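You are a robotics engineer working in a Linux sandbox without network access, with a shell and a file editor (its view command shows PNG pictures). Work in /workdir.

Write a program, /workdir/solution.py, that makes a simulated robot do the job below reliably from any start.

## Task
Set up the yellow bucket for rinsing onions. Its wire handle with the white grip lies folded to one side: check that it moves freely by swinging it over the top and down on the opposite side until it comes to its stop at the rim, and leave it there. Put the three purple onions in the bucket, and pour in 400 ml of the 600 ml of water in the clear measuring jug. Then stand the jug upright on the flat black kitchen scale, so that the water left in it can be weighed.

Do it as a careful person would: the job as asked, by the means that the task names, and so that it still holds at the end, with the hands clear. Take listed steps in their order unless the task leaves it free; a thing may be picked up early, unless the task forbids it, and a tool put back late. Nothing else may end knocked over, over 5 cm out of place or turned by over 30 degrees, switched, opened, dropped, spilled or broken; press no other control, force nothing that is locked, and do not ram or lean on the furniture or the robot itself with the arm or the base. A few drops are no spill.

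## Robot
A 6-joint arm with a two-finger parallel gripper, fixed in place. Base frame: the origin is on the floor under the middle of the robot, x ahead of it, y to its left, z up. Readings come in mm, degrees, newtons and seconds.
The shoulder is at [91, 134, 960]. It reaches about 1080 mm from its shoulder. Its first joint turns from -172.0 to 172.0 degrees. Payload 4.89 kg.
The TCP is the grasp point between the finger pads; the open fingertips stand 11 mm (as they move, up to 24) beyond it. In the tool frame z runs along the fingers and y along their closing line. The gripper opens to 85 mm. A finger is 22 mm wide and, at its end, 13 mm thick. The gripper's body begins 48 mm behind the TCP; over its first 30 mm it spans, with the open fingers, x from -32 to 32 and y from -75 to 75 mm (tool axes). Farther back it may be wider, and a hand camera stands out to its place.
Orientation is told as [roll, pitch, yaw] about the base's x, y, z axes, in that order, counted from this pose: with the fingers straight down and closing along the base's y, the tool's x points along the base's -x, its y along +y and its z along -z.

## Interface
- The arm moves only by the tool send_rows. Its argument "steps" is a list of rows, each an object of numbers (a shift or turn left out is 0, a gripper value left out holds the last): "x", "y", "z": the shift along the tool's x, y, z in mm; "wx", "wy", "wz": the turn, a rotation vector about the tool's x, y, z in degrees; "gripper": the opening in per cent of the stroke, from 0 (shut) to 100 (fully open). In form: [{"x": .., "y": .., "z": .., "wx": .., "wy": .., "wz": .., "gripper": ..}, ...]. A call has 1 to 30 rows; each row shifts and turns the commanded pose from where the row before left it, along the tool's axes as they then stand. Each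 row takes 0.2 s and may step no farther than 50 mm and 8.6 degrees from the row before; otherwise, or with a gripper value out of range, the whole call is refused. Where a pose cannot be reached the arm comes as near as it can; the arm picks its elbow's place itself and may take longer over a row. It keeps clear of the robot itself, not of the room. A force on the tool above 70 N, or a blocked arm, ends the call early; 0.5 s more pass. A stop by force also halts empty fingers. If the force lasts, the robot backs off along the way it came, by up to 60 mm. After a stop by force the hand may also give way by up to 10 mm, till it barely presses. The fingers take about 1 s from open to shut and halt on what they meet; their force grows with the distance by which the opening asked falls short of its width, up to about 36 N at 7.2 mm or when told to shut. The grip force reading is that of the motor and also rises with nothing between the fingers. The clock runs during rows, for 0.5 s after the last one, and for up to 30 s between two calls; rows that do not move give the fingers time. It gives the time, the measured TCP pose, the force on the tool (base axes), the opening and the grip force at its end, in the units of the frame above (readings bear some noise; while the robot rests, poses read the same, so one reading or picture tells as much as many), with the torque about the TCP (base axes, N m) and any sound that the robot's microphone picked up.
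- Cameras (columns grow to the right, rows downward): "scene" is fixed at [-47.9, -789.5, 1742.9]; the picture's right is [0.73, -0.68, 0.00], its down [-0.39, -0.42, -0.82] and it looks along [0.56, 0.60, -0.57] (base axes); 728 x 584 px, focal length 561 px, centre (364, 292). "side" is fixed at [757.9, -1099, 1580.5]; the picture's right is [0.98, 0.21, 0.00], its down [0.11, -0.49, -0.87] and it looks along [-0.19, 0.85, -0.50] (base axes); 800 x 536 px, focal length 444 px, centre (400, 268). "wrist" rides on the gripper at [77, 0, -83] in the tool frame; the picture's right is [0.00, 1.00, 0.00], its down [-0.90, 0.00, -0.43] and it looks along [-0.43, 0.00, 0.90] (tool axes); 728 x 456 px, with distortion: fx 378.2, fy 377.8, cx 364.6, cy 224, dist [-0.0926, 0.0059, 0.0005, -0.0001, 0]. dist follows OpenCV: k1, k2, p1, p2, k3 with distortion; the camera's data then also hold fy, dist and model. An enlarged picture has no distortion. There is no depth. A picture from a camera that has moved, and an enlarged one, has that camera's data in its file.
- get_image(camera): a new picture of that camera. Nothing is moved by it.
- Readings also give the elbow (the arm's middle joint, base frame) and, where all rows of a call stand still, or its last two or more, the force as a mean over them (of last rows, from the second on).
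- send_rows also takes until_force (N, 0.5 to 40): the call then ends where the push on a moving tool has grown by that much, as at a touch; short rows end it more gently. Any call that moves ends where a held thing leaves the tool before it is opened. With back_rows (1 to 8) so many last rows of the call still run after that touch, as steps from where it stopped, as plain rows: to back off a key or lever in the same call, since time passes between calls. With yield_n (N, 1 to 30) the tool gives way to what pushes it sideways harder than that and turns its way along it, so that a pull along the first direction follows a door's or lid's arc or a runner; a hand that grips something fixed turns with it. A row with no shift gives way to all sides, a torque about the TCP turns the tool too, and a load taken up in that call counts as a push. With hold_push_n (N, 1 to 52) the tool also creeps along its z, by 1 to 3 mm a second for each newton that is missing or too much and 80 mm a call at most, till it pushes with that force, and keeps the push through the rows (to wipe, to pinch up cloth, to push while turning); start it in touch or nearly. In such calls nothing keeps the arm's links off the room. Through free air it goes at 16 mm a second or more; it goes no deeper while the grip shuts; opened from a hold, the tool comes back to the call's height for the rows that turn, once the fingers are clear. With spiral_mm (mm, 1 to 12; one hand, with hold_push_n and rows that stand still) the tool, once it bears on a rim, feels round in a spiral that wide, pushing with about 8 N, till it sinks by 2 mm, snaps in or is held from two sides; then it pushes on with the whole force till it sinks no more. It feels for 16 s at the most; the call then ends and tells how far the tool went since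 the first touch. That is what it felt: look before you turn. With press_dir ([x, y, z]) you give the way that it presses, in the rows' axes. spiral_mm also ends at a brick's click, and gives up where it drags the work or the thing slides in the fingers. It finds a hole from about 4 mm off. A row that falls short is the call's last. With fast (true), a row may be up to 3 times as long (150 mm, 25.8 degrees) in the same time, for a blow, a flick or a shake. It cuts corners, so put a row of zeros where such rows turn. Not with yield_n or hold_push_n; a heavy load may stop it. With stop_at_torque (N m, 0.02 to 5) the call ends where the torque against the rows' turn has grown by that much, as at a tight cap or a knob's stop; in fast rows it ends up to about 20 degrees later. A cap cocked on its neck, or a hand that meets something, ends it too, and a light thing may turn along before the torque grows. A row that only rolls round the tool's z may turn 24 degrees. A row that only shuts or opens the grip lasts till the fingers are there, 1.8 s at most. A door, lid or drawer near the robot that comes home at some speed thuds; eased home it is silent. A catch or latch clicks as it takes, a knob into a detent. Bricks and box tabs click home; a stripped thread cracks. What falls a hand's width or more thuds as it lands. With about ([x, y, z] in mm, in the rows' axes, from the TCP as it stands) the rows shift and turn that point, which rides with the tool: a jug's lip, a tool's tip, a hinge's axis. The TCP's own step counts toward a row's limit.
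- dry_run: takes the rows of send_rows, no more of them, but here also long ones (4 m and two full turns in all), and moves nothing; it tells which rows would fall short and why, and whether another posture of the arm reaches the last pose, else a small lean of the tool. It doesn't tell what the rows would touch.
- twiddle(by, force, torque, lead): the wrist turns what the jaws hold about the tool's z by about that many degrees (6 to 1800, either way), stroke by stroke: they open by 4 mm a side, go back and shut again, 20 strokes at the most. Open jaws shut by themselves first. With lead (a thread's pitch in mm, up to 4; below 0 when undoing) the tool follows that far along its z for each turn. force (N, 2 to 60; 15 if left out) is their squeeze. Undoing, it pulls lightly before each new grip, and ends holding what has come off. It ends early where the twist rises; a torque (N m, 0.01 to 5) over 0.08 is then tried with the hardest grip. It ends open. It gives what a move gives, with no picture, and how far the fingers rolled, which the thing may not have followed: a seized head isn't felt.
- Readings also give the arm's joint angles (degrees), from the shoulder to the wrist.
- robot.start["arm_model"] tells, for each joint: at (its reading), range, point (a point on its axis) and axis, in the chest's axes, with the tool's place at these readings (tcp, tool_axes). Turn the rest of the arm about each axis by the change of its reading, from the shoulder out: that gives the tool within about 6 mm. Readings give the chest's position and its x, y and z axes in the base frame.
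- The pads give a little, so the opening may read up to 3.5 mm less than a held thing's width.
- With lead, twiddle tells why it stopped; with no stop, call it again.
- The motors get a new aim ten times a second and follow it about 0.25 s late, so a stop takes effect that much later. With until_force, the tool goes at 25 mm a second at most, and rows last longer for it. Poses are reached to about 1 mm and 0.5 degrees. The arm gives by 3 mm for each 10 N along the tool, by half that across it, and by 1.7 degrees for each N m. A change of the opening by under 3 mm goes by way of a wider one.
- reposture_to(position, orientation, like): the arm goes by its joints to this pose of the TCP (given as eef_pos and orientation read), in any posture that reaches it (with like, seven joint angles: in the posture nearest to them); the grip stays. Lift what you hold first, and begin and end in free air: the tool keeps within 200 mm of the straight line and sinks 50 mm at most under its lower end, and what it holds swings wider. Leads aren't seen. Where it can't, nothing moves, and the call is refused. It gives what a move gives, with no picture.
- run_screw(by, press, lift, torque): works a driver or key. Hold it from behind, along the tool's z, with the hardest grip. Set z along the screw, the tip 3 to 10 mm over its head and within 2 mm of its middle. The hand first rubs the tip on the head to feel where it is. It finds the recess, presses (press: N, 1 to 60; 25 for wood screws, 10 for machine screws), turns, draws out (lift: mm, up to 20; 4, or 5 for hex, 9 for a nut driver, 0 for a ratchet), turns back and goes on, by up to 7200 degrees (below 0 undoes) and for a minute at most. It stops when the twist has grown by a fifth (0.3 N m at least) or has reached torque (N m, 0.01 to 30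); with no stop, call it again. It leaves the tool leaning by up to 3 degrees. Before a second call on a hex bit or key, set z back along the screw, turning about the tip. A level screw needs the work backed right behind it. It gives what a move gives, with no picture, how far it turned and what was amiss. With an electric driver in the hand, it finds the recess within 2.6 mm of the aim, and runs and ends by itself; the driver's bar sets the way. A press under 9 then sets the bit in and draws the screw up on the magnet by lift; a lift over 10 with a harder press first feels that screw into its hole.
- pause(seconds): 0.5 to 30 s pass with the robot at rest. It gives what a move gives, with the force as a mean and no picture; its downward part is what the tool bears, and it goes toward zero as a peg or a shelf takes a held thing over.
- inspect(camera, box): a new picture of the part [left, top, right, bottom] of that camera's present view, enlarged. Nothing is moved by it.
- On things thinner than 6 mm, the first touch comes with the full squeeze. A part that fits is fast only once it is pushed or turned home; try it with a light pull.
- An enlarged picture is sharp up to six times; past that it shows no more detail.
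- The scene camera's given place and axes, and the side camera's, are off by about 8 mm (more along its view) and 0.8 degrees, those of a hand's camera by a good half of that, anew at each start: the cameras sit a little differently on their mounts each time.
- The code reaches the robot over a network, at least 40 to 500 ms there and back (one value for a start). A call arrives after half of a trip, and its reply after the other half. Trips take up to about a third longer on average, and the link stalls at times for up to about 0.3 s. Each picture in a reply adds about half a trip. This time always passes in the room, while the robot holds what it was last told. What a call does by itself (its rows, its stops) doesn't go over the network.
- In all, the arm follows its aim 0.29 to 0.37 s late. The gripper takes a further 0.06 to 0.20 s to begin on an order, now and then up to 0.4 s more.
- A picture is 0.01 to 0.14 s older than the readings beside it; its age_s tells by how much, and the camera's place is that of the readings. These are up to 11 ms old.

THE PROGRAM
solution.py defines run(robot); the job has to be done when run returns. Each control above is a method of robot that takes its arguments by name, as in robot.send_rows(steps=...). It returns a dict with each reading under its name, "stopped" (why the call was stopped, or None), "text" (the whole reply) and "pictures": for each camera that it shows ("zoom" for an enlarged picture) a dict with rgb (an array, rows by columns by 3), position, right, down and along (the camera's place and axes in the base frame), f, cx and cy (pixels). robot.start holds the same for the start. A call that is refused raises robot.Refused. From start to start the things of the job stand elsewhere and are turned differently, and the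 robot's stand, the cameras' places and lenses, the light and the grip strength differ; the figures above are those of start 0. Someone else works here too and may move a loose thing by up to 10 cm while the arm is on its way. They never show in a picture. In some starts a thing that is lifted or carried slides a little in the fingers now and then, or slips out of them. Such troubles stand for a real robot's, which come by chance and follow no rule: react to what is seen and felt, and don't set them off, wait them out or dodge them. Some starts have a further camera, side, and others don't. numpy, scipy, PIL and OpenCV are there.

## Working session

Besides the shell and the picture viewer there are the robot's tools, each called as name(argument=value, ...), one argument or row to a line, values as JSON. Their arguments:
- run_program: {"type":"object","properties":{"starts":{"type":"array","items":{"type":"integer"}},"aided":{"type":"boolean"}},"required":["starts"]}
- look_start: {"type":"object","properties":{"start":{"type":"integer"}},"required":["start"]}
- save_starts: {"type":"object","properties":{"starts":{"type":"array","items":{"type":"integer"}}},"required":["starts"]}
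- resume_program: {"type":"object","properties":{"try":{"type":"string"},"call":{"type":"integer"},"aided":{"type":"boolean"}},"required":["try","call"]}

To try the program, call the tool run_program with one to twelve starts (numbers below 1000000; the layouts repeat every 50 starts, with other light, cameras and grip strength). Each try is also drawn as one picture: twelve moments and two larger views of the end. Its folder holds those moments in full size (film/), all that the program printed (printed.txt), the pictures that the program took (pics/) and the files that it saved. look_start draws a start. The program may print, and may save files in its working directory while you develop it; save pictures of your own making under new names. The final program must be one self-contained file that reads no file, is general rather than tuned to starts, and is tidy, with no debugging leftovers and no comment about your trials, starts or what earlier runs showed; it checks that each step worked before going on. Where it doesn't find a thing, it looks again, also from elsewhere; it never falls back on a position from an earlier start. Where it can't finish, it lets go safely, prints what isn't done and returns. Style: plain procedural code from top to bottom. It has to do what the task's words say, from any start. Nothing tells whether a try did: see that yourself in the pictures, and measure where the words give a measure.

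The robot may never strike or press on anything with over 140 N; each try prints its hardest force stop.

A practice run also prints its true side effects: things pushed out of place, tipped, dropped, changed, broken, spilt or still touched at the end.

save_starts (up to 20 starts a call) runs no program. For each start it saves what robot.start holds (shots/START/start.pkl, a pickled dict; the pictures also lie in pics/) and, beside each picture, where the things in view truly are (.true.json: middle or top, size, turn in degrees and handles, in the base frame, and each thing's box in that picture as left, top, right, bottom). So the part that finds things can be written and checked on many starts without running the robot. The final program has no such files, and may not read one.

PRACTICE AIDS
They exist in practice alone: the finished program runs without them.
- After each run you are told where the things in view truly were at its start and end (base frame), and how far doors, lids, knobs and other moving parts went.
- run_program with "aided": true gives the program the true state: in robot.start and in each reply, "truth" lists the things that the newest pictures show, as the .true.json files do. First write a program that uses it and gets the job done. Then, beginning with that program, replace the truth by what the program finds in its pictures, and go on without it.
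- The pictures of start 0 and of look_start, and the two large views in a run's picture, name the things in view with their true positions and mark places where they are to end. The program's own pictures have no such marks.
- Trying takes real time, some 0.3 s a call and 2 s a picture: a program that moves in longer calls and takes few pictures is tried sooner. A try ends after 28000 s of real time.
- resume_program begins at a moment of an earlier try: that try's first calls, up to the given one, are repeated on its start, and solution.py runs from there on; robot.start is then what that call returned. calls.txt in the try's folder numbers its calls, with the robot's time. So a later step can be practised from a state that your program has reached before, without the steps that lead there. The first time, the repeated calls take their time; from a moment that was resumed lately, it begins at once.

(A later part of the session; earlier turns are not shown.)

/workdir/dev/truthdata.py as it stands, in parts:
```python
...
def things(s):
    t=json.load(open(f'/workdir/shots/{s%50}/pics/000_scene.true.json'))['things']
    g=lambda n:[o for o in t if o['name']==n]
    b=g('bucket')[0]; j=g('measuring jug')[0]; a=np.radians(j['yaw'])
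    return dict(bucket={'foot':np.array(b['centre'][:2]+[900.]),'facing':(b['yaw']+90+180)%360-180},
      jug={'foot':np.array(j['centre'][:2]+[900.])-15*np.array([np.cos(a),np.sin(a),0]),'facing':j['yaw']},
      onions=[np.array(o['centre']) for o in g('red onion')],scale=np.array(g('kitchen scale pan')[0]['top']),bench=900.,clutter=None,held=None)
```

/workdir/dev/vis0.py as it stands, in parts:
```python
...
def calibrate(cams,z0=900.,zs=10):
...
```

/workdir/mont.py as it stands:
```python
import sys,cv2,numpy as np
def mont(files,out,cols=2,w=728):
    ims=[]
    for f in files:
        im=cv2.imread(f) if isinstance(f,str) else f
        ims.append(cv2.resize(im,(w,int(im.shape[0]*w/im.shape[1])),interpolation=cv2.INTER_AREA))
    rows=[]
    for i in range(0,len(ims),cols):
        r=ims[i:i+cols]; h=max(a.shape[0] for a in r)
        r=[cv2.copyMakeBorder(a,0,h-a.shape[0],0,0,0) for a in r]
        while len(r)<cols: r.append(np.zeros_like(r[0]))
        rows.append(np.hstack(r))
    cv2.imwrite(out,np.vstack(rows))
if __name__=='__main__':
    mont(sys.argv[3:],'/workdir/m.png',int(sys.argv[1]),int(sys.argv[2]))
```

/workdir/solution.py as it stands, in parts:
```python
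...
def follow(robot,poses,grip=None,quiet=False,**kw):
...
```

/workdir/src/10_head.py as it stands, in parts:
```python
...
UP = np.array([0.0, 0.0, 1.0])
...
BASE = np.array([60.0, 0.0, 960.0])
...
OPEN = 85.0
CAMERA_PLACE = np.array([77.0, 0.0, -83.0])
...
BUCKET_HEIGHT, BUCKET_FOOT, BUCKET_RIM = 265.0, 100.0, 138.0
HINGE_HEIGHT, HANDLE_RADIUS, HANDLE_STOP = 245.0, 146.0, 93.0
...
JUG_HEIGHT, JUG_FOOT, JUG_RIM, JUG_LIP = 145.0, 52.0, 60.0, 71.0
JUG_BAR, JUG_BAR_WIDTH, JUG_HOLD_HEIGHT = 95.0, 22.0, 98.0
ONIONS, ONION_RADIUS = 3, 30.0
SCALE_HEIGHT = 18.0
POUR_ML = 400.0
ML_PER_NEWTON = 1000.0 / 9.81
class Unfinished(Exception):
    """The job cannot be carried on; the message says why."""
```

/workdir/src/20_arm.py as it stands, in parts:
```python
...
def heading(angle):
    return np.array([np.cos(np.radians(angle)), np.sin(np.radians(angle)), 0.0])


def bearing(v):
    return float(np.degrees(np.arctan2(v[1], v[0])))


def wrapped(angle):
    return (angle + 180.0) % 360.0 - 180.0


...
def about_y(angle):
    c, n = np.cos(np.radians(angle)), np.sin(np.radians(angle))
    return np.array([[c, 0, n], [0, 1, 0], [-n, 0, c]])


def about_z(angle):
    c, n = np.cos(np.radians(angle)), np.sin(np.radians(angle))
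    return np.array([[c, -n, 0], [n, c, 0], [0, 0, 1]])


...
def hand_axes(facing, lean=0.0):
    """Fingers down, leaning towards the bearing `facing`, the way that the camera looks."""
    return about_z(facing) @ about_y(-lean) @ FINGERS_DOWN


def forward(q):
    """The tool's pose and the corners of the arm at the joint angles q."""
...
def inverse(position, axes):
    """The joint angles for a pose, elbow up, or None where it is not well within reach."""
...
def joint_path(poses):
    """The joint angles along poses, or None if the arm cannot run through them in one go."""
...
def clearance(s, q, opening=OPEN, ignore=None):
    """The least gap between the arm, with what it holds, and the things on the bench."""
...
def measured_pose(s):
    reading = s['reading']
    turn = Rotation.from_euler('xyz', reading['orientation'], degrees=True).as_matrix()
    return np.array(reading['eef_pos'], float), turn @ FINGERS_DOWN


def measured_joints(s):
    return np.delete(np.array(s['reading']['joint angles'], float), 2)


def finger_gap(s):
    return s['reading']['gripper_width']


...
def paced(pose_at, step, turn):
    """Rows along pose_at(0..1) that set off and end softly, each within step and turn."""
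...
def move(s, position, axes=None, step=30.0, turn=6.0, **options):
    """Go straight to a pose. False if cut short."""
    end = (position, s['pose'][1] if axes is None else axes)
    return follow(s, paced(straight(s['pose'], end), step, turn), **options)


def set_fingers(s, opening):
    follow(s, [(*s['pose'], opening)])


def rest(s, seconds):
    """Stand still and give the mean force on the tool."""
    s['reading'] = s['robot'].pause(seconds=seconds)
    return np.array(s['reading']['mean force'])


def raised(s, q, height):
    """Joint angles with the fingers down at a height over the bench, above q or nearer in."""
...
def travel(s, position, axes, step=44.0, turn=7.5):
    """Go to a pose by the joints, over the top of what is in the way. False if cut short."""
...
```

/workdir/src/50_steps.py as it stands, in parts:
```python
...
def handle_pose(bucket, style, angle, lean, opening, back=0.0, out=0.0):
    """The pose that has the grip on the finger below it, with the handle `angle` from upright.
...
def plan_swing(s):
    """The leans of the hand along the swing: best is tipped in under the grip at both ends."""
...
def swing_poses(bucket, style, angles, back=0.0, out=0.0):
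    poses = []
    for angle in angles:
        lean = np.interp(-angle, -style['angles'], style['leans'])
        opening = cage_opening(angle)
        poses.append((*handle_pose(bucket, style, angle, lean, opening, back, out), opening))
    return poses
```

```bash
cd /workdir/src; cat > 30_camera.py <<'E'


# ---------------------------------------------------------------- the hand's camera

def mounted(picture, mount):
    """A picture with its camera's pose corrected by the mount's shift and turn."""
    axes = np.stack([picture['right'], picture['down'], picture['along']], 1)
    return {'raw': picture, 'rgb': picture['rgb'],
            'place': picture['position'] + axes @ mount[:3],
            'axes': axes @ Rotation.from_rotvec(np.radians(mount[3:6])).as_matrix(),
            'focal': np.array([picture['f'], picture.get('fy', picture['f'])]),
            'centre': np.array([picture['cx'], picture['cy']]) - 0.5,
            'dist': picture.get('dist', np.zeros(5))}


def distorted(view, xy):
    k1, k2, p1, p2, k3 = view['dist']
    x, y = xy[:, 0], xy[:, 1]
    r2 = x * x + y * y
    scale = 1 + r2 * (k1 + r2 * (k2 + r2 * k3))
    return np.stack([x * scale + 2 * p1 * x * y + p2 * (r2 + 2 * x * x),
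                     y * scale + 2 * p2 * x * y + p1 * (r2 + 2 * y * y)], 1)


def project(view, points):
    """The pixels of points; those behind the camera or far to its side land off the picture."""
    local = (np.reshape(points, (-1, 3)) - view['place']) @ view['axes']
    xy = local[:, :2] / np.maximum(local[:, 2:], 1e-3)
    beside = np.hypot(xy[:, 0], xy[:, 1]) > 1.5
    xy[beside] = 0
    pixels = view['centre'] + view['focal'] * distorted(view, xy)
    pixels[beside] = -1000
    return pixels.reshape(np.shape(points)[:-1] + (2,))


def rays(view, pixels):
    seen = (np.reshape(pixels, (-1, 2)) - view['centre']) / view['focal']
    xy = seen.copy()
    for _ in range(10):
        xy += seen - distorted(view, xy)
    directions = np.column_stack([xy, np.ones(len(xy))]) @ view['axes'].T
    return directions / np.linalg.norm(directions, axis=1, keepdims=True)


def on_level(view, pixels, height):
    """Where the rays of pixels meet the level plane at a height."""
    directions = rays(view, pixels)
    return view['place'] + directions * (height - view['place'][2]) / np.minimum(directions[:, 2:], -1e-3)


def sample(image, pixels, outside=0.0):
    """The image's values at pixels, given as an array of rows by columns by 2."""
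    maps = np.asarray(pixels, np.float32)
    return cv2.remap(image, maps[..., 0], maps[..., 1], cv2.INTER_LINEAR, borderValue=(outside,) * 4)


def look(s, target=None, size=None):
    """A picture from the hand, or an enlarged one of what lies within `size` of a target."""
    rest(s, 0.5)
    if target is None:
        return mounted(s['robot'].get_image(camera='wrist')['pictures']['wrist'], s['mount'])
    position, axes = measured_pose(s)
    view = dict(s['lens'], place=position + axes @ CAMERA_PLACE, axes=axes @ s['lens']['axes'])
    rows, columns = view['rgb'].shape[:2]
    half = min(size * view['focal'][0] / np.linalg.norm(target - view['place']), rows / 2)
    half = np.array([half * columns / rows, half])
    middle = np.clip(project(view, target), half, [columns, rows] - half)
    box = np.concatenate([middle - half, middle + half]).round().astype(int).tolist()
    return mounted(s['robot'].inspect(camera='wrist', box=box)['pictures']['zoom'], s['mount'])


def viewpoint(target, facing, slant, distance):
    """The pose whose camera sees a target, clear of the fingers, on a line `slant` from plumb."""
    axes = hand_axes(facing, slant - 16.0)
    sight = about_z(facing) @ about_y(-slant) @ -UP
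    return target - distance * sight - axes @ CAMERA_PLACE, axes


def go_to_view(s, target, facing, slant, distance):
    """Go to the free viewpoint that is most like the one asked for. False if there is none."""
    changes = itertools.product((0, 20, -20, 45, -45), (0, 10, 20, 30), (1, 0.88, 1.15, 0.76))
    for turn, more, scale in sorted(changes, key=lambda c: abs(c[0]) / 2 + c[1] + 80 * abs(c[2] - 1)):
        pose = viewpoint(target, facing + turn, slant + more, distance * scale)
        q = inverse(*pose)
        if q is not None and clearance(s, q) > 35:
            return travel(s, *pose)
    return False
E
cat > 60_steps.py <<'E'


def swing_handle(s):
    """Carry the handle on a finger from the side where it lies over to its other stop."""
    bucket, style = s['bucket'], plan_swing(s)
    first, last = [HANDLE_STOP], [-HANDLE_STOP - 2]
    travel(s, *swing_poses(bucket, style, first, back=50, out=8)[0][:2])
    look(s)
    move(s, *swing_poses(bucket, style, first, out=8)[0][:2], step=15)
    move(s, *swing_poses(bucket, style, first, out=-1)[0][:2], step=4)
    rising = np.concatenate([np.arange(HANDLE_STOP - 2, 66, -2), np.arange(64, 0, -4)])
    poses = [swing_poses(bucket, style, [a], out=np.interp(a, (50, 75, 93), (0, -3, -1)))[0] for a in rising]
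    falling = np.concatenate([np.arange(0, -66, -4), np.arange(-66, last[0] - 1, -1.5)])
    poses += [swing_poses(bucket, style, [a], out=np.interp(-a, (50, 75), (0, -1.5)))[0] for a in falling]
    follow(s, poses)
    move(s, *swing_poses(bucket, style, last, out=8)[0][:2], step=3)
    move(s, *swing_poses(bucket, style, [-HANDLE_STOP], back=50, out=8)[0][:2], step=15)
    look(s)
    bucket['facing'] = wrapped(bucket['facing'] + 180)


# ---------------------------------------------------------------- the onions

def plan_onion_grasp(s, onion):
    """The hand's axes that leave most room around an onion, as near to upright as may be."""
    roll, best = measured_joints(s)[5], None
    for lean, facing in itertools.product((0, 12, -12, 24, -24, 36), range(-180, 180, 15)):
        axes = hand_axes(facing, lean)
        path = joint_path([(onion - back * axes[:, 2], axes) for back in (0, 40, 80, 120)])
        if path is None:
            continue
        gap = min(clearance(s, q, ignore=onion) for q in path)
        score = min(gap, 15) + 0.3 * min(gap, 40) - 0.3 * abs(lean) - abs(path[0, 5] - roll) / 50
        if best is None or score > best[0]:
            best = (score, axes)
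    if best is None:
        raise Unfinished('an onion is out of reach')
    return best[1]


def plan_release(s):
    """The pose low in the bucket to let an onion go, beside those that are in it."""
    foot, roll, best = s['bucket']['foot'], measured_joints(s)[5], None
    for lean, facing, shift in itertools.product((0, 10, -10), range(-180, 180, 20), (15, 35)):
        axes, lowest = hand_axes(facing, lean), None
        for height in range(320, 50, -10):
            place = foot + shift * heading(facing) + height * UP
            q = inverse(place, axes)
            if q is None or clearance(s, q) < 12:
                break
            lowest = (height + abs(q[5] - roll) / 20 + 0.3 * abs(lean), place, axes)
        if lowest and (best is None or lowest[0] < best[0]):
            best = lowest
    if best is None or best[1][2] > foot[2] + 200:
        raise Unfinished('the hand cannot reach down into the bucket')
    return best[1:]


def fetch_onion(s, onion):
    axes = plan_onion_grasp(s, onion)
    travel(s, onion - 120 * axes[:, 2], axes)
    look(s)
    move(s, onion - 3 * axes[:, 2], step=25)
    set_fingers(s, 0)
    s['onions'] = [other for other in s['onions'] if other is not onion]
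    s['held'] = np.array([[0, 0, 3, ONION_RADIUS + 2]])
    w = finger_gap(s)
    ok = move(s, onion - 120 * axes[:, 2], step=20)
    place, axes = plan_release(s)
    above = np.append(place[:2], s['bench'] + 320)
    ok = ok and travel(s, above, axes)
    ok = ok and move(s, place, step=30)
    print('onion', w, finger_gap(s), ok, round(place[2]), s['reading']['stopped'])
    set_fingers(s, OPEN)
    s['held'] = None
    if ok:
        move(s, above, step=35)
    look(s)
    s['onions'].append(np.append(place[:2], s['bench'] + 35))


# ---------------------------------------------------------------- the jug

def jug_hand_axes(spout, tilt, roll):
    """The hand on the jug's handle, the spout towards a bearing and tipped down by `tilt`."""
    return about_z(spout) @ about_y(tilt) @ hand_axes(roll)


def standing_pose(foot, spout, roll):
    """The hand on the handle of the upright jug whose foot is at a place."""
    return foot - JUG_BAR * heading(spout) + JUG_HOLD_HEIGHT * UP, jug_hand_axes(spout, 0, roll)


def pouring_pose(bucket, spout, tilt, roll):
    """The hand with the jug's lip over the bucket and all of the jug just above the rim."""
    turn = about_z(spout) @ about_y(tilt)
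    drop = (turn @ [JUG_LIP - JUG_FOOT, 0, JUG_HEIGHT])[2]
    lip = bucket['foot'] - 10 * heading(spout) + (BUCKET_HEIGHT + 15 + max(drop, 10)) * UP
    position = lip + turn @ [-JUG_LIP - JUG_BAR, 0, JUG_HOLD_HEIGHT - JUG_HEIGHT]
    return position, jug_hand_axes(spout, tilt, roll)


def entry_poses(bucket, spout, roll, pull):
    """The way from upright, `pull` nearer to the robot, to the tilt at which water is yet to run."""
    inwards = -heading(bearing(bucket['foot'] - BASE))

    def pose_at(share):
        position, axes = pouring_pose(bucket, spout, ENTRY_TILT * share, roll)
        return position + pull * (1 - share) * inwards, axes
    return pose_at


def plan_pour(s, roll):
    """The spout's bearing for the pour, and the way into it."""
    bucket, now, best = s['bucket'], measured_joints(s), None
    for spout, pull in itertools.product(range(-180, 180, 10), (0, 40, 80, 120, 160, 200, 240)):
        entry = entry_poses(bucket, spout, roll, pull)
        poses = [entry(share) for share in np.linspace(0, 1, 6)]
        path = joint_path(poses + [pouring_pose(bucket, spout, tilt, roll) for tilt in range(40, 91, 10)])
        if path is None or min(clearance(s, q, JUG_BAR_WIDTH) for q in path) < 5:
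            continue
        cost = np.abs(path[:, 4] - 90).max() + abs(path[0, 5] - now[5]) / 8 + pull / 10
        cost += 3 * max(0, 25 - path[:, 2].min())
        if best is None or cost < best[0]:
            best = (cost, spout, entry)
    if best is None:
        raise Unfinished('the arm cannot tip the jug over the bucket')
    return best[1:]
E
sed -i 's/^POUR_ML = 400.0/POUR_ML = 400.0\nENTRY_TILT = 34.0/' 10_head.py
cat > /workdir/dev/aided1.py <<'E'

def T(r,n): return [o for o in r['truth'] if o['name']==n]
def run(robot):
    r=robot.start
    s={'robot':robot,'reading':r,'held':None,'clutter':None,'mount':np.zeros(6),'bench':900.}
    s['pose']=measured_pose(s)
    s['lens']=mounted(r['pictures']['wrist'],s['mount']); s['lens']['axes']=s['pose'][1].T@s['lens']['axes']
    def update(r):
        b=T(r,'bucket')[0]; j=T(r,'measuring jug')[0]
        s['bucket']={'foot':np.array(b['centre'][:2]+[900.]),'facing':wrapped(b['yaw']+90)}
        s['jug']={'foot':np.array(j['centre'][:2]+[900.])-15*heading(j['yaw']),'facing':j['yaw']}
        s['onions']=[np.array(o['centre']) for o in T(r,'red onion')]
    update(r); pan=np.array(T(r,'kitchen scale pan')[0]['top'])
    for x,y,z,f,l in ((600,-400,1290,90,10),(470,-150,1390,0,0),(630,40,1330,-90,0),(690,-170,1250,-160,-10),(560,-330,1250,-20,5)):
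        travel(s,np.array([x,y,z],float),hand_axes(f,l)); look(s)
    rim=s['bucket']['foot']+230*UP
    a=bearing(rim-BASE)
    for f,sl,d in ((a,25,400),(a+80,25,400),(a+150,0,300)):
        if go_to_view(s,rim,f,sl,d): look(s)
        else: print('no view',f)
    swing_handle(s)
    for o in sorted(s['onions'],key=lambda o:o[0]): fetch_onion(s,o)
    jug=s['jug']; mid=jug['foot']+90*UP
    for f,sl,d in ((60,25,330),(-30,0,330),(-110,25,330)):
        if go_to_view(s,mid,f,sl,d): look(s,mid,110)
        else: print('no view',f)
    spout=jug['facing']+180
    roll=0 if inverse(*standing_pose(jug['foot'],spout,0)) is not None else 180
    p,R=standing_pose(jug['foot'],spout,roll)
    travel(s,p+110*UP,R); look(s)
    move(s,p,step=20); w0=rest(s,5)[2]; set_fingers(s,0)
    s['jug']=None
    move(s,p+40*UP,step=8); w1=rest(s,10)[2]; look(s)
    sp,entry=plan_pour(s,roll)
    up=raised(s,measured_joints(s),entry(0)[0][2]-900)
    move(s,*forward(up)[:2],step=20)
    travel(s,*entry(0),step=25,turn=4)
    follow(s,paced(entry,15,2))
    out=[]
    for t in (40,44,48,52,56,60,63,66,68,70):
        move(s,*pouring_pose(s['bucket'],sp,t,roll),turn=1)
        a=rest(s,2)[2]; b=rest(s,5)[2]; out.append((t,round((a-w1)*102),round((b-w1)*102)))
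        if t in(56,70): look(s); robot.get_image(camera='side')
    print(w0,w1,sp,out)
    follow(s,paced(lambda u:pouring_pose(s['bucket'],sp,70+u*(ENTRY_TILT-70),roll),20,3))
    follow(s,paced(lambda u:entry(1-u),20,3))
    print((rest(s,10)[2]-w1)*102)
    p,R=standing_pose(pan,0,roll)
    travel(s,p+60*UP,R,step=30,turn=5)
    move(s,p-6*UP,step=8,until_force=3)
    print(s['reading']['stopped'],s['pose'][0]-p)
    set_fingers(s,OPEN); move(s,p+120*UP); look(s)
    robot.inspect(camera='side',box=(project(mounted(r['pictures']['side'],np.zeros(6)),pan)[[0,1,0,1]]+[-90,-70,90,60]).astype(int).tolist())
E
cd /workdir; cat src/*.py dev/aided1.py > solution.py
```

```text
(no output)
```

run_program(
  starts=[44],
  aided=true,
)

```text
start 44: the program crashed; ended at 0 s after 0 calls; force stops 0; side effects: none; picture: runs/009_start44/film.png
truly, at the start (base frame, mm): bucket handle middle [776.0, 297.0, 1138.0], turned to -93.0 degrees (shut 93.0, open -93.0); red onion middle [573.0, -120.0, 932.0], turned -125.0 degrees; bucket middle [651.0, 253.0, 1032.0], turned -71.0 degrees; red onion middle [780.0, -232.0, 931.0], turned -167.0 degrees; red onion middle [878.0, -334.0, 926.0], turned -7.0 degrees; measuring jug middle [548.0, -285.0, 972.0], turned 88.0 degrees; kitchen scale pan top [662.0, -550.0, 918.0], turned -90.0 degrees
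truly, at the end (base frame, mm): bucket handle middle [776.0, 297.0, 1138.0], turned to -93.0 degrees (shut 93.0, open -93.0); red onion middle [573.0, -120.0, 932.0], turned -125.0 degrees; bucket middle [651.0, 253.0, 1032.0], turned -71.0 degrees; red onion middle [780.0, -232.0, 931.0], turned -167.0 degrees; red onion middle [878.0, -334.0, 926.0], turned -7.0 degrees; measuring jug middle [548.0, -285.0, 972.0], turned 88.0 degrees; kitchen scale pan top [662.0, -550.0, 918.0], turned -90.0 degrees
truly, parts that move: bucket handle turns from 93 (shut) to -93 (open) degrees: -93 at the start, -93 to -93 on the way, -93 at the end
Traceback (most recent call last):
  File "solution.py", line 613, in run
    travel(s,np.array([x,y,z],float),hand_axes(f,l)); look(s)
    ~~~~~~^^^^^^^^^^^^^^^^^^^^^^^^^^^^^^^^^^^^^^^^^^
  File "solution.py", line 297, in travel
    raise Unfinished('a place that the hand has to go to is out of reach')
<run_path>.Unfinished: a place that the hand has to go to is out of reach
```

```bash
cd /workdir; cat src/*.py > dev/sol.py; cd dev; python3 - <<'E'
from sol import *
for x,y,z,f,l in ((600,-400,1290,90,10),(590,-380,1290,80,10),(580,-360,1290,80,10),(470,-150,1390,0,0),(630,40,1330,-90,0),(690,-170,1250,-160,-10),(680,-170,1250,-160,-10),(560,-330,1250,-20,5)):
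    q=inverse(np.array([x,y,z],float),hand_axes(f,l)); print(x,y,z,f,l,None if q is None else q.round())
E
```

```text
600 -400 1290 90 10 None
590 -380 1290 80 10 [ -50.   35.   20.   48.   82. -131.]
580 -360 1290 80 10 [ -50.   29.   29.   52.   82. -130.]
470 -150 1390 0 0 [-38.   2.  49.  51.  90. -38.]
630 40 1330 -90 0 [-10.  17.  42.  59.  90.  80.]
690 -170 1250 -160 -10 [-30.  18.  56.  80.  82. 131.]
680 -170 1250 -160 -10 [-30.  16.  58.  80.  82. 130.]
560 -330 1250 -20 5 [-47.  12.  62.  79.  88. -27.]
```

```bash
cd /workdir; sed -i 's/(600,-400,1290,90,10)/(580,-360,1290,80,10)/' dev/aided1.py; cat src/*.py dev/aided1.py > solution.py
```

```text
(no output)
```

run_program(
  starts=[44],
  aided=true,
)

```text
start 44: the program ran to its end; ended at 414 s after 143 calls; force stops 0; side effects: none; picture: runs/010_start44/film.png
truly, at the start (base frame, mm): bucket handle middle [776.0, 297.0, 1138.0], turned to -93.0 degrees (shut 93.0, open -93.0); red onion middle [573.0, -120.0, 932.0], turned -125.0 degrees; bucket middle [651.0, 253.0, 1032.0], turned -71.0 degrees; red onion middle [780.0, -232.0, 931.0], turned -167.0 degrees; red onion middle [878.0, -334.0, 926.0], turned -7.0 degrees; measuring jug middle [548.0, -285.0, 972.0], turned 88.0 degrees; kitchen scale pan top [662.0, -550.0, 918.0], turned -90.0 degrees
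truly, at the end (base frame, mm): bucket handle middle [810.0, 280.0, 1138.0], turned to -93.0 degrees (shut 93.0, open -93.0); bucket middle [680.0, 253.0, 1032.0], turned -78.0 degrees; measuring jug middle [650.0, -550.0, 990.0], turned 179.0 degrees; kitchen scale pan top [662.0, -550.0, 918.0], turned -90.0 degrees; kitchen scale tare button middle [558.0, -605.0, 919.0], slid to -0.0 (shut 0.0, open 2.0); kitchen scale middle [644.0, -550.0, 909.0], turned -90.0 degrees; small sizing ring middle [705.0, -709.0, 936.0], turned 0.0 degrees; large sizing ring middle [860.0, -614.0, 949.0], turned 0.0 degrees; marker pen middle [874.0, -450.0, 909.0], turned -82.0 degrees; right packing bench drawer middle [692.0, -679.0, 778.0], slid to 0.0 (shut 0.0, open 415.0); steel mixing bowl middle [644.0, -910.0, 962.0], turned -90.0 degrees; onion middle [866.0, -774.0, 941.0], turned 0.0 degrees
truly, parts that move: bucket handle turns from 93 (shut) to -93 (open) degrees: -93 at the start, -93 to -93 on the way, -93 at the end; kitchen scale tare button slides from 0 (shut) to 2 (open) mm: -0 at the start, -0 to -0 on the way, -0 at the end; spray bottle trigger turns from 0 (shut) to 20 (open) degrees: -0 at the start, -0 to -0 on the way, -0 at the end; left packing bench drawer slides from 0 (shut) to 415 (open) mm: 0 at the start, 0 to 0 on the way, 0 at the end; right packing bench drawer slides from 0 (shut) to 415 (open) mm: 0 at the start, 0 to 0 on the way, 0 at the end
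onion 63.6 63.1 True 970 None
onion 58.4 58.4 True 990 None
onion 56.4 56.4 True 990 None
-0.01 -7.48 -80 [(40, -13, 12), (44, -15, -8), (48, 23, 21), (52, 90, 124), (56, 192, 225), (60, 285, 303), (63, 353, 368), (66, 394, 417), (68, 450, 444), (70, 469, 483)]
484.5
stopped in row 11: the force on the tool changed by as much as was asked; the commanded pose now lies on the row's line, as far along as the tool got [2.9 1.4 0. ]
```

```bash
cd /workdir/runs/010_start44; ls pics/*png | xargs -n1 basename | tr '\n' ' '; ls film; sed -n 1,60p calls.txt | tr '\n' ';'
```

```text
000_scene.png 000_side.png 000_wrist.png 004_wrist.png 008_wrist.png 012_wrist.png 016_wrist.png 020_wrist.png 024_wrist.png 028_wrist.png 032_wrist.png 037_wrist.png 050_wrist.png 054_wrist.png 068_wrist.png 072_wrist.png 084_wrist.png 087_wrist.png 098_wrist.png 102_zoom.png 105_zoom.png 109_zoom.png 112_wrist.png 121_wrist.png 145_wrist.png 146_side.png 166_wrist.png 167_side.png 179_wrist.png 180_zoom.png 00_0s.png
01_17s.png
02_40s.png
03_61s.png
04_91s.png
05_117s.png
06_148s.png
07_182s.png
08_238s.png
09_284s.png
10_361s.png
11_414s.png
1 3.9 s send_rows;2 5.3 s pause;3 5.7 s get_image;4 9.5 s send_rows;5 10.8 s pause;6 11.2 s get_image;7 15.2 s send_rows;8 16.6 s pause;9 16.9 s get_image;10 20.5 s send_rows;11 21.8 s pause;12 22.2 s get_image;13 27.7 s send_rows;14 29.2 s pause;15 29.5 s get_image;16 34.0 s send_rows;17 35.4 s pause;18 35.7 s get_image;19 39.5 s send_rows;20 40.9 s pause;21 41.2 s get_image;22 44.9 s send_rows;23 46.2 s pause;24 46.6 s get_image;25 54.8 s send_rows;26 56.8 s send_rows;27 58.1 s pause;28 58.5 s get_image;29 61.0 s send_rows;30 63.0 s send_rows;31 70.0 s send_rows;32 77.1 s send_rows;33 79.3 s send_rows;34 81.5 s send_rows;35 83.7 s send_rows;36 85.0 s pause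;37 85.3 s get_image;38 90.6 s send_rows;39 92.0 s pause;40 92.3 s get_image;41 95.0 s send_rows;42 97.4 s send_rows;43 100.0 s send_rows;44 110.2 s send_rows;45 113.7 s send_rows;46 116.9 s send_rows;47 118.9 s send_rows;48 122.0 s send_rows;49 123.3 s pause;50 123.7 s get_image;51 129.8 s send_rows;52 131.2 s pause;53 131.5 s get_image;54 134.1 s send_rows;55 136.8 s send_rows;56 139.4 s send_rows;57 148.1 s send_rows;58 151.1 s send_rows;59 152.9 s send_rows;60 155.7 s send_rows;
```

View /workdir/runs/010_start44/film.png

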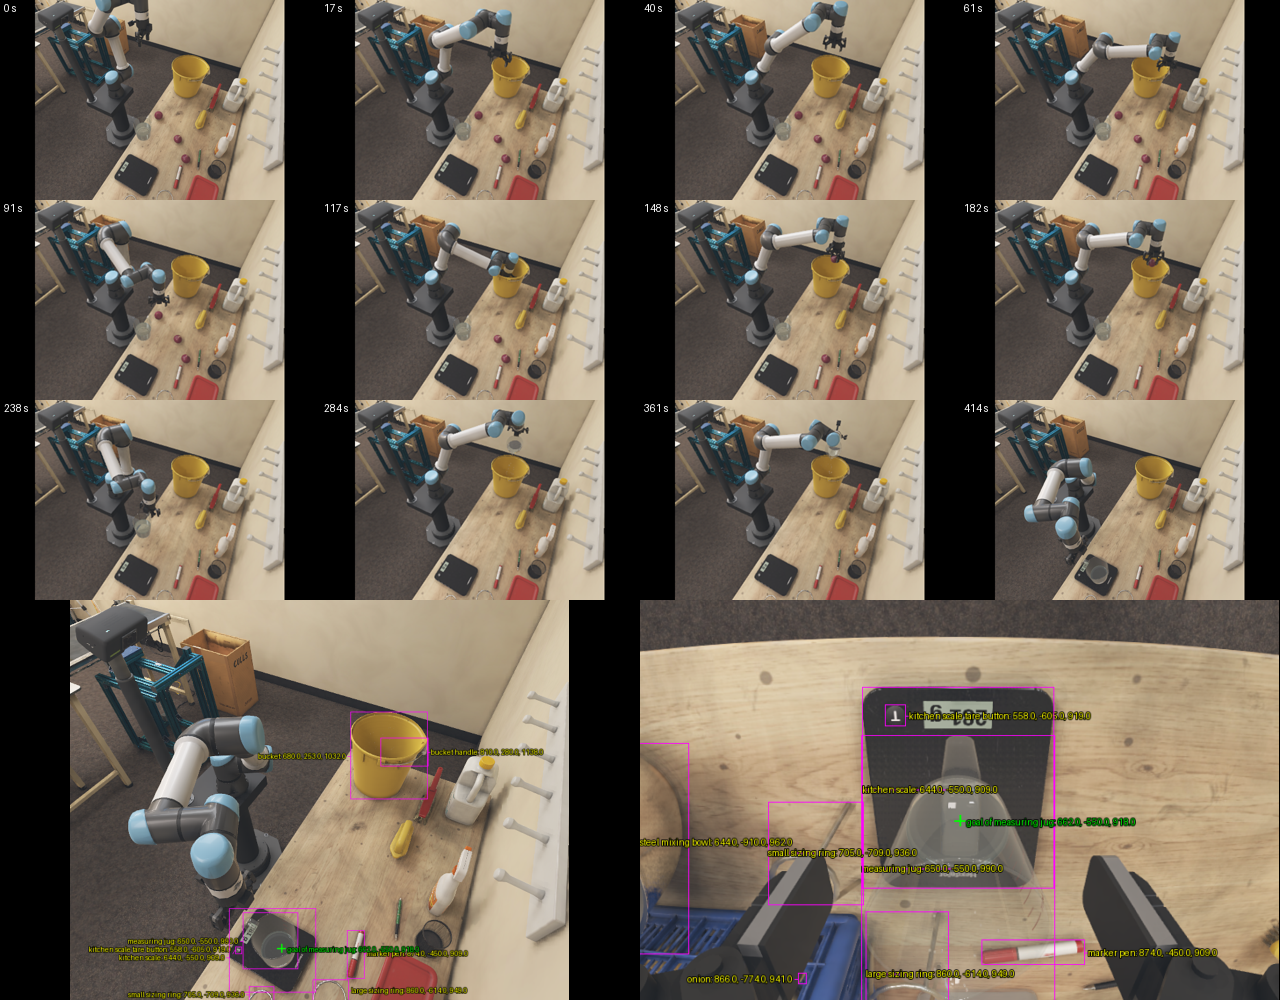

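```bash
cd /workdir/runs/010_start44/pics; python3 /workdir/mont.py 3 520 024_wrist.png 028_wrist.png 032_wrist.png 037_wrist.png 050_wrist.png 068_wrist.png 112_wrist.png 145_wrist.png 180_zoom.png
```

```text
(no output)
```

View /workdir/m.png

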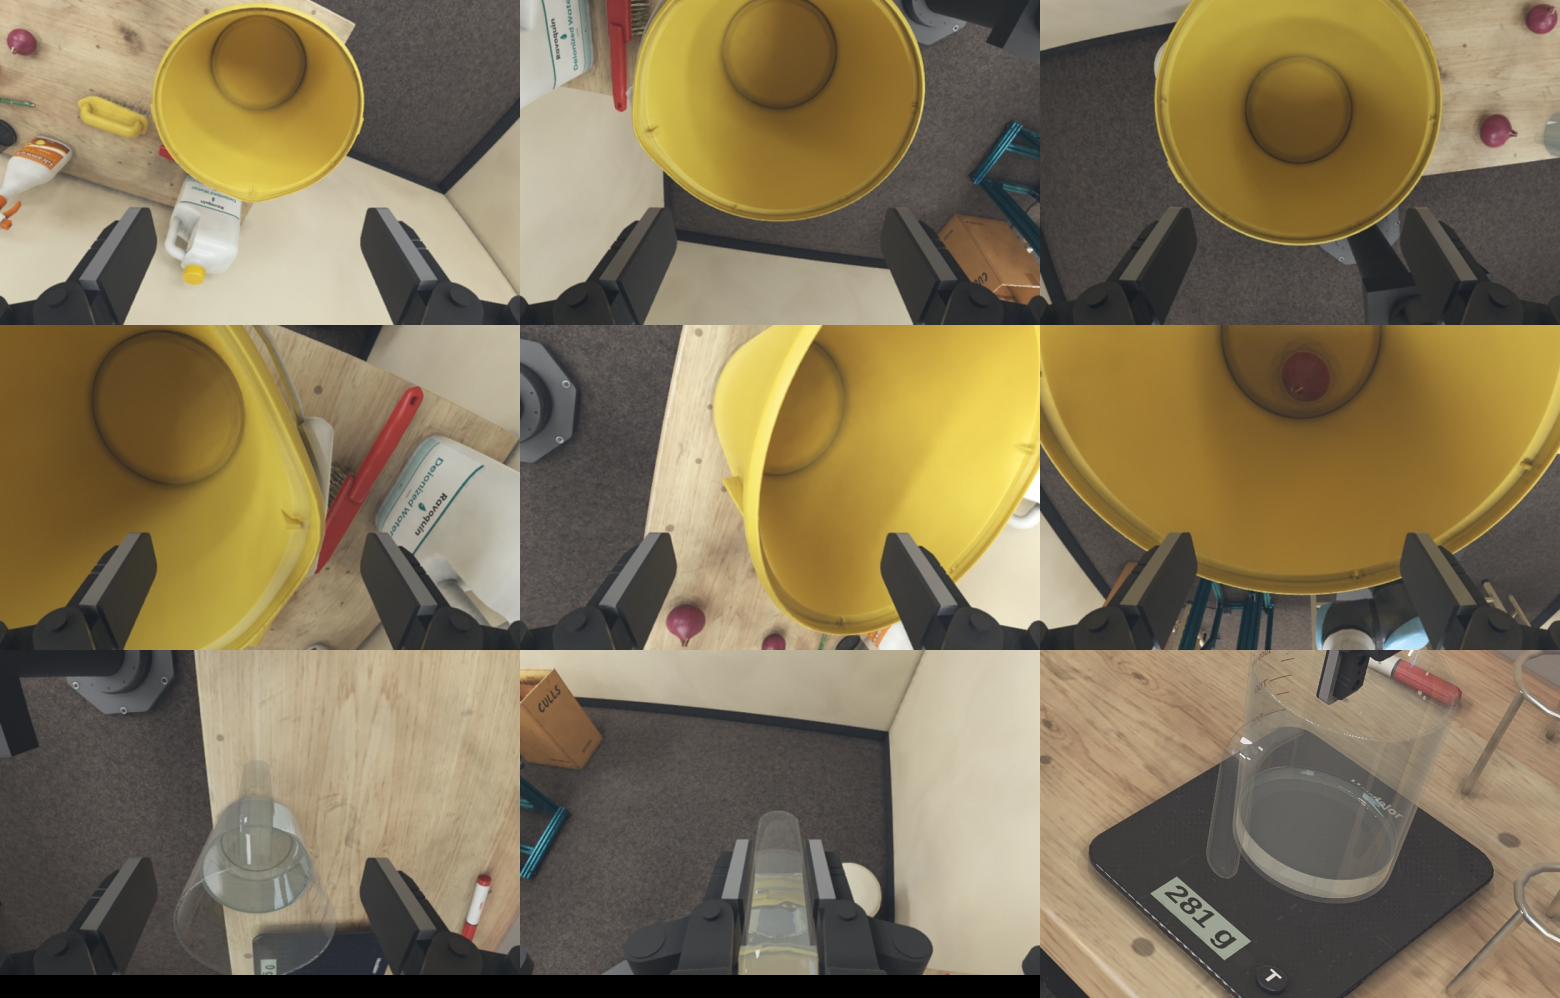

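```bash
cd /workdir/dev; python3 - <<'E'
from sol import *; from io_ import *; from truthdata import things
import vis0,sys
sys.path.append('..'); from mont import mont
p=vis0.calibrate([pic(10,k) for k in (4,8,12,16,20)])
b=things(44)['bucket']
ims=[]
for k in (32,37,50,68):
    c=pic(10,k); c['cx']+=.5;c['cy']+=.5
    v=mounted(c,p); im=v['rgb'].copy()
    for u in project(v,np.array([b['foot']+138*heading(a)+258*UP for a in range(0,360,4)])): cv2.circle(im,tuple(int(x) for x in u),1,(0,0,255),-1)
    for u in project(v,np.array([b['foot']+146*heading(b['facing'])+237.4*UP+t*heading(b['facing']+90) for t in range(-45,46,5)])): cv2.circle(im,tuple(int(x) for x in u),2,(255,0,0),-1)
    ims.append(im[:,:,::-1])
mont(ims,'../m.png',2,640)
E
```

```text
305 [ 5.7000e-01  2.2700e+00  1.0110e+01 -3.4000e-01  3.1000e-01 -1.7000e-01
  8.9948e+02] 0.2876083683763113
282 [ 5.3000e-01  2.1700e+00  1.0050e+01 -3.6000e-01  3.2000e-01 -1.6000e-01
  8.9962e+02] 0.26376318431596246
```

View /workdir/m.png

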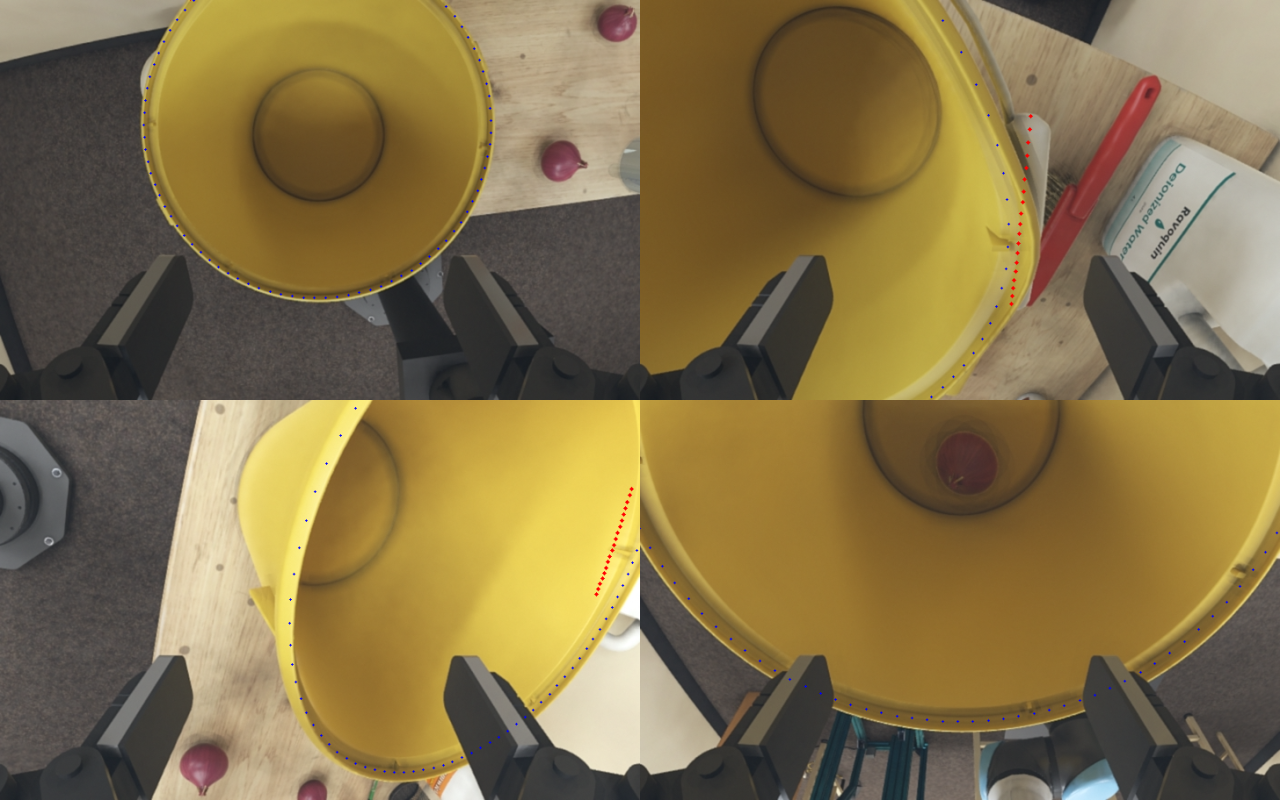

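```bash
cd /workdir/dev; python3 - <<'E'
from sol import *; from io_ import *; from truthdata import things
import sys
sys.path.append('..'); from mont import mont
p=np.array([.53,2.17,10.05,-.36,.32,-.16])
b=things(44)['bucket']
ims=[]
for k in (84,98,146,167):
    c=pic(10,k)
    v=mounted(c,p if k<100 else p*0); im=v['rgb'].copy()
    for u in project(v,np.array([b['foot']+142*heading(a)+258*UP for a in range(0,360,4)])): cv2.circle(im,tuple(int(x) for x in u),1,(0,0,255),-1)
    if k>100:
        u=project(v,b['foot']+300*UP).astype(int); im=im[max(0,u[1]-110):u[1]+110,u[0]-170:u[0]+170]
    ims.append(im[:,:,::-1])
mont(ims,'../m.png',2,600)
E
cd ..; cat src/*.py > solution.py; cat >> solution.py <<'E'

def T(r,n): return [o for o in r['truth'] if o['name']==n]
def run(robot):
    r=robot.start
    s={'robot':robot,'reading':r,'held':None,'clutter':None,'mount':np.zeros(6),'bench':900.,'jug':None,'onions':[]}
    s['pose']=measured_pose(s)
    def tell():
        r=robot.get_image(camera='side'); b=T(r,'bucket')[0]; h=T(r,'bucket handle')[0]
        s['bucket']={'foot':np.array(b['centre'][:2]+[900.]),'facing':wrapped(b['yaw']+90)}
        return b['centre'],b['tilt'],h['now']
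    tell(); bucket=s['bucket']; style=plan_swing(s); print(style['leans'][:3])
    P=lambda a,**k: swing_poses(bucket,style,[a],**k)[0][:2]
    travel(s,*P(93,back=50,out=8)); move(s,*P(93,back=-12,out=8),step=15)
    for o in (1,0,-1,-2,-3):
        move(s,*P(93,back=-12,out=o),step=3); print(o,tell())
    for a,o in ((91,-4),(89,-5),(87,-6),(84,-7),(80,-8),(70,-8),(60,-8)):
        move(s,*P(a,back=-12,out=o),step=3); print(a,o,tell())
E
```

```text
(no output)
```

View /workdir/m.png

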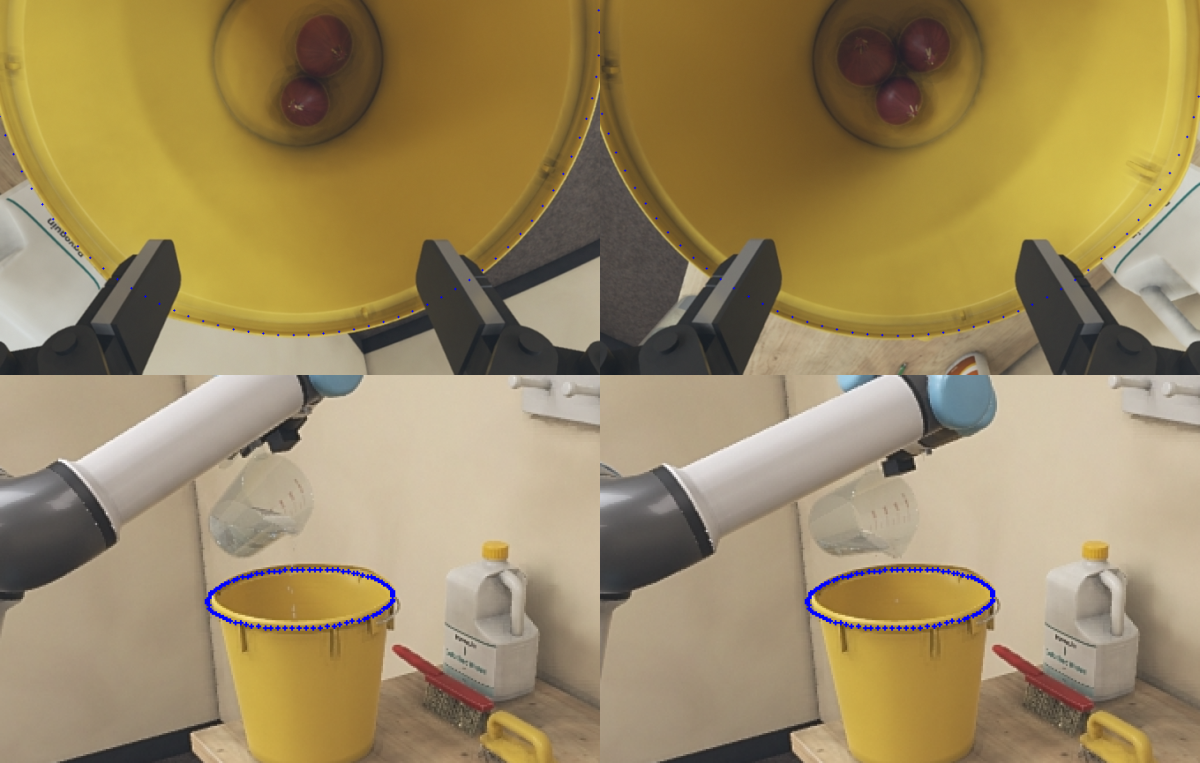

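run_program(
  starts=[44],
  aided=true,
)

```text
start 44: the program ran to its end; ended at 38 s after 27 calls; force stops 0; side effects: none; picture: runs/011_start44/film.png
truly, at the start (base frame, mm): bucket handle middle [776.0, 297.0, 1138.0], turned to -93.0 degrees (shut 93.0, open -93.0); red onion middle [573.0, -120.0, 932.0], turned -125.0 degrees; bucket middle [651.0, 253.0, 1032.0], turned -71.0 degrees; red onion middle [780.0, -232.0, 931.0], turned -167.0 degrees; red onion middle [878.0, -334.0, 926.0], turned -7.0 degrees; measuring jug middle [548.0, -285.0, 972.0], turned 88.0 degrees; kitchen scale pan top [662.0, -550.0, 918.0], turned -90.0 degrees
truly, at the end (base frame, mm): bucket handle middle [765.0, 294.0, 1138.0], turned to -93.0 degrees (shut 93.0, open -93.0); red onion middle [573.0, -120.0, 932.0], turned -125.0 degrees; bucket middle [640.0, 250.0, 1032.0], turned -70.0 degrees; red onion middle [780.0, -232.0, 931.0], turned -167.0 degrees; red onion middle [878.0, -334.0, 926.0], turned -7.0 degrees; measuring jug middle [548.0, -285.0, 972.0], turned 88.0 degrees; kitchen scale pan top [662.0, -550.0, 918.0], turned -90.0 degrees; hand brush middle [909.0, 250.0, 939.0], turned -90.0 degrees; lid middle [1044.0, 270.0, 1160.0], turned -90.0 degrees; capped water jug middle [1044.0, 270.0, 1034.0], turned -90.0 degrees; scrubbing brush middle [874.0, -17.0, 942.0], turned -90.0 degrees
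truly, parts that move: bucket handle turns from 93 (shut) to -93 (open) degrees: -93 at the start, -93 to -93 on the way, -93 at the end
[np.float64(0.0), np.float64(4.0), np.float64(1.2571428571428562)]
1 ([651.0, 253.0, 1032.0], 0, -93.0)
0 ([651.0, 253.0, 1032.0], 0, -93.0)
-1 ([650.0, 253.0, 1032.0], 0, -93.0)
-2 ([649.0, 252.0, 1032.0], 0, -93.0)
-3 ([649.0, 252.0, 1032.0], 0, -93.0)
91 -4 ([647.0, 252.0, 1032.0], 0, -93.0)
89 -5 ([646.0, 251.0, 1032.0], 0, -93.0)
87 -6 ([645.0, 251.0, 1032.0], 0, -93.0)
84 -7 ([643.0, 250.0, 1032.0], 0, -93.0)
80 -8 ([640.0, 250.0, 1032.0], 0, -93.0)
70 -8 ([640.0, 250.0, 1032.0], 0, -93.0)
60 -8 ([640.0, 250.0, 1032.0], 0, -93.0)
```

```bash
cd /workdir; cat src/*.py > solution.py; cat >> solution.py <<'E'

def T(r,n): return [o for o in r['truth'] if o['name']==n]
def run(robot):
    r=robot.start
    s={'robot':robot,'reading':r,'held':None,'clutter':None,'mount':np.zeros(6),'bench':900.,'jug':None,'onions':[]}
    s['pose']=measured_pose(s)
    def tell():
        r=robot.get_image(camera='side'); b=T(r,'bucket')[0]; h=T(r,'bucket handle')[0]
        s['bucket']={'foot':np.array(b['centre'][:2]+[900.]),'facing':wrapped(b['yaw']+90)}
        return b['centre'][:2],b['tilt'],h['now']
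    for lam in (40,30,22,16,10,5):
        print('lean',lam,tell()); bucket=s['bucket']; style={'roll':-1,'sway':0}
        P=lambda a,**k: handle_pose(bucket,style,a,lam,85,**k)
        travel(s,*P(93,back=50,out=8)); move(s,*P(93,out=8),step=15)
        move(s,*P(93,out=0),step=3); o=[tell()]
        for a,b in ((93,87),(87,75)):
            follow(s,[P(x,out=np.interp(x,(75,93),(-3,0))) for x in np.arange(a-1.5,b-.1,-1.5)]); o.append(tell())
        f=rest(s,10) if lam==40 else None
        follow(s,[P(x) for x in np.arange(76,96,2)]); move(s,*P(93,out=8),step=3); o.append(tell()); print(o,f)
        move(s,*P(93,back=50,out=8),step=15)
E
```

```text
(no output)
```

run_program(
  starts=[6],
  aided=true,
)

```text
start 6: the program ran to its end; ended at 115 s after 79 calls; force stops 0; side effects: none; picture: runs/012_start6/film.png
truly, at the start (base frame, mm): bucket handle middle [626.0, 50.0, 1138.0], turned to -93.0 degrees (shut 93.0, open -93.0); red onion middle [549.0, -43.0, 932.0], turned 144.0 degrees; bucket middle [602.0, 180.0, 1032.0], turned -170.0 degrees; red onion middle [644.0, -35.0, 931.0], turned -98.0 degrees; red onion middle [782.0, -218.0, 926.0], turned 164.0 degrees; measuring jug middle [520.0, -281.0, 972.0], turned 49.0 degrees; kitchen scale pan top [612.0, -550.0, 918.0], turned -90.0 degrees
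truly, at the end (base frame, mm): bucket handle middle [621.0, 81.0, 1138.0], turned to -93.0 degrees (shut 93.0, open -93.0); red onion middle [549.0, -43.0, 932.0], turned 144.0 degrees; bucket middle [596.0, 212.0, 1032.0], turned -169.0 degrees; red onion middle [644.0, -35.0, 931.0], turned -98.0 degrees; red onion middle [782.0, -218.0, 926.0], turned 164.0 degrees; measuring jug middle [520.0, -281.0, 972.0], turned 49.0 degrees; kitchen scale pan top [612.0, -550.0, 918.0], turned -90.0 degrees; scrubbing brush middle [824.0, -17.0, 942.0], turned -90.0 degrees; hand brush middle [859.0, 250.0, 939.0], turned -90.0 degrees; lid middle [994.0, 270.0, 1160.0], turned -90.0 degrees; left packing bench drawer middle [642.0, -21.0, 778.0], slid to 0.0 (shut 0.0, open 415.0); spray bottle trigger middle [1004.0, -133.0, 1125.0], turned to -0.0 degrees (shut 0.0, open 20.0)
truly, parts that move: bucket handle turns from 93 (shut) to -93 (open) degrees: -93 at the start, -93 to -75.7 on the way, -93 at the end; spray bottle trigger turns from 0 (shut) to 20 (open) degrees: -0 at the start, -0 to -0 on the way, -0 at the end; left packing bench drawer slides from 0 (shut) to 415 (open) mm: 0 at the start, 0 to 0 on the way, 0 at the end
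lean 40 ([602.0, 180.0], 0, -93.0)
[([602.0, 180.0], 0, -93.0), ([602.0, 181.0], 0, -87.6), ([601.0, 184.0], 0, -75.7), ([601.0, 184.0], 0, -93.0)] [ 0.21 -0.43 -0.36]
lean 30 ([601.0, 184.0], 0, -93.0)
[([601.0, 184.0], 0, -93.0), ([601.0, 187.0], 0, -87.7), ([600.0, 190.0], 0, -76.8), ([600.0, 190.0], 0, -93.0)] None
lean 22 ([600.0, 190.0], 0, -93.0)
[([600.0, 190.0], 0, -93.0), ([600.0, 191.0], 0, -87.6), ([599.0, 195.0], 0, -76.6), ([599.0, 195.0], 0, -93.0)] None
lean 16 ([599.0, 195.0], 0, -93.0)
[([599.0, 195.0], 0, -93.0), ([599.0, 196.0], 0, -87.6), ([599.0, 200.0], 0, -76.5), ([599.0, 200.0], 0, -93.0)] None
lean 10 ([599.0, 200.0], 0, -93.0)
[([599.0, 200.0], 0, -93.0), ([598.0, 201.0], 0, -90.6), ([597.0, 209.0], 0, -81.6), ([597.0, 209.0], 0, -93.0)] None
lean 5 ([597.0, 209.0], 0, -93.0)
[([597.0, 209.0], 0, -93.0), ([596.0, 211.0], 0, -92.6), ([596.0, 212.0], 0, -93.0), ([596.0, 212.0], 0, -93.0)] None
```

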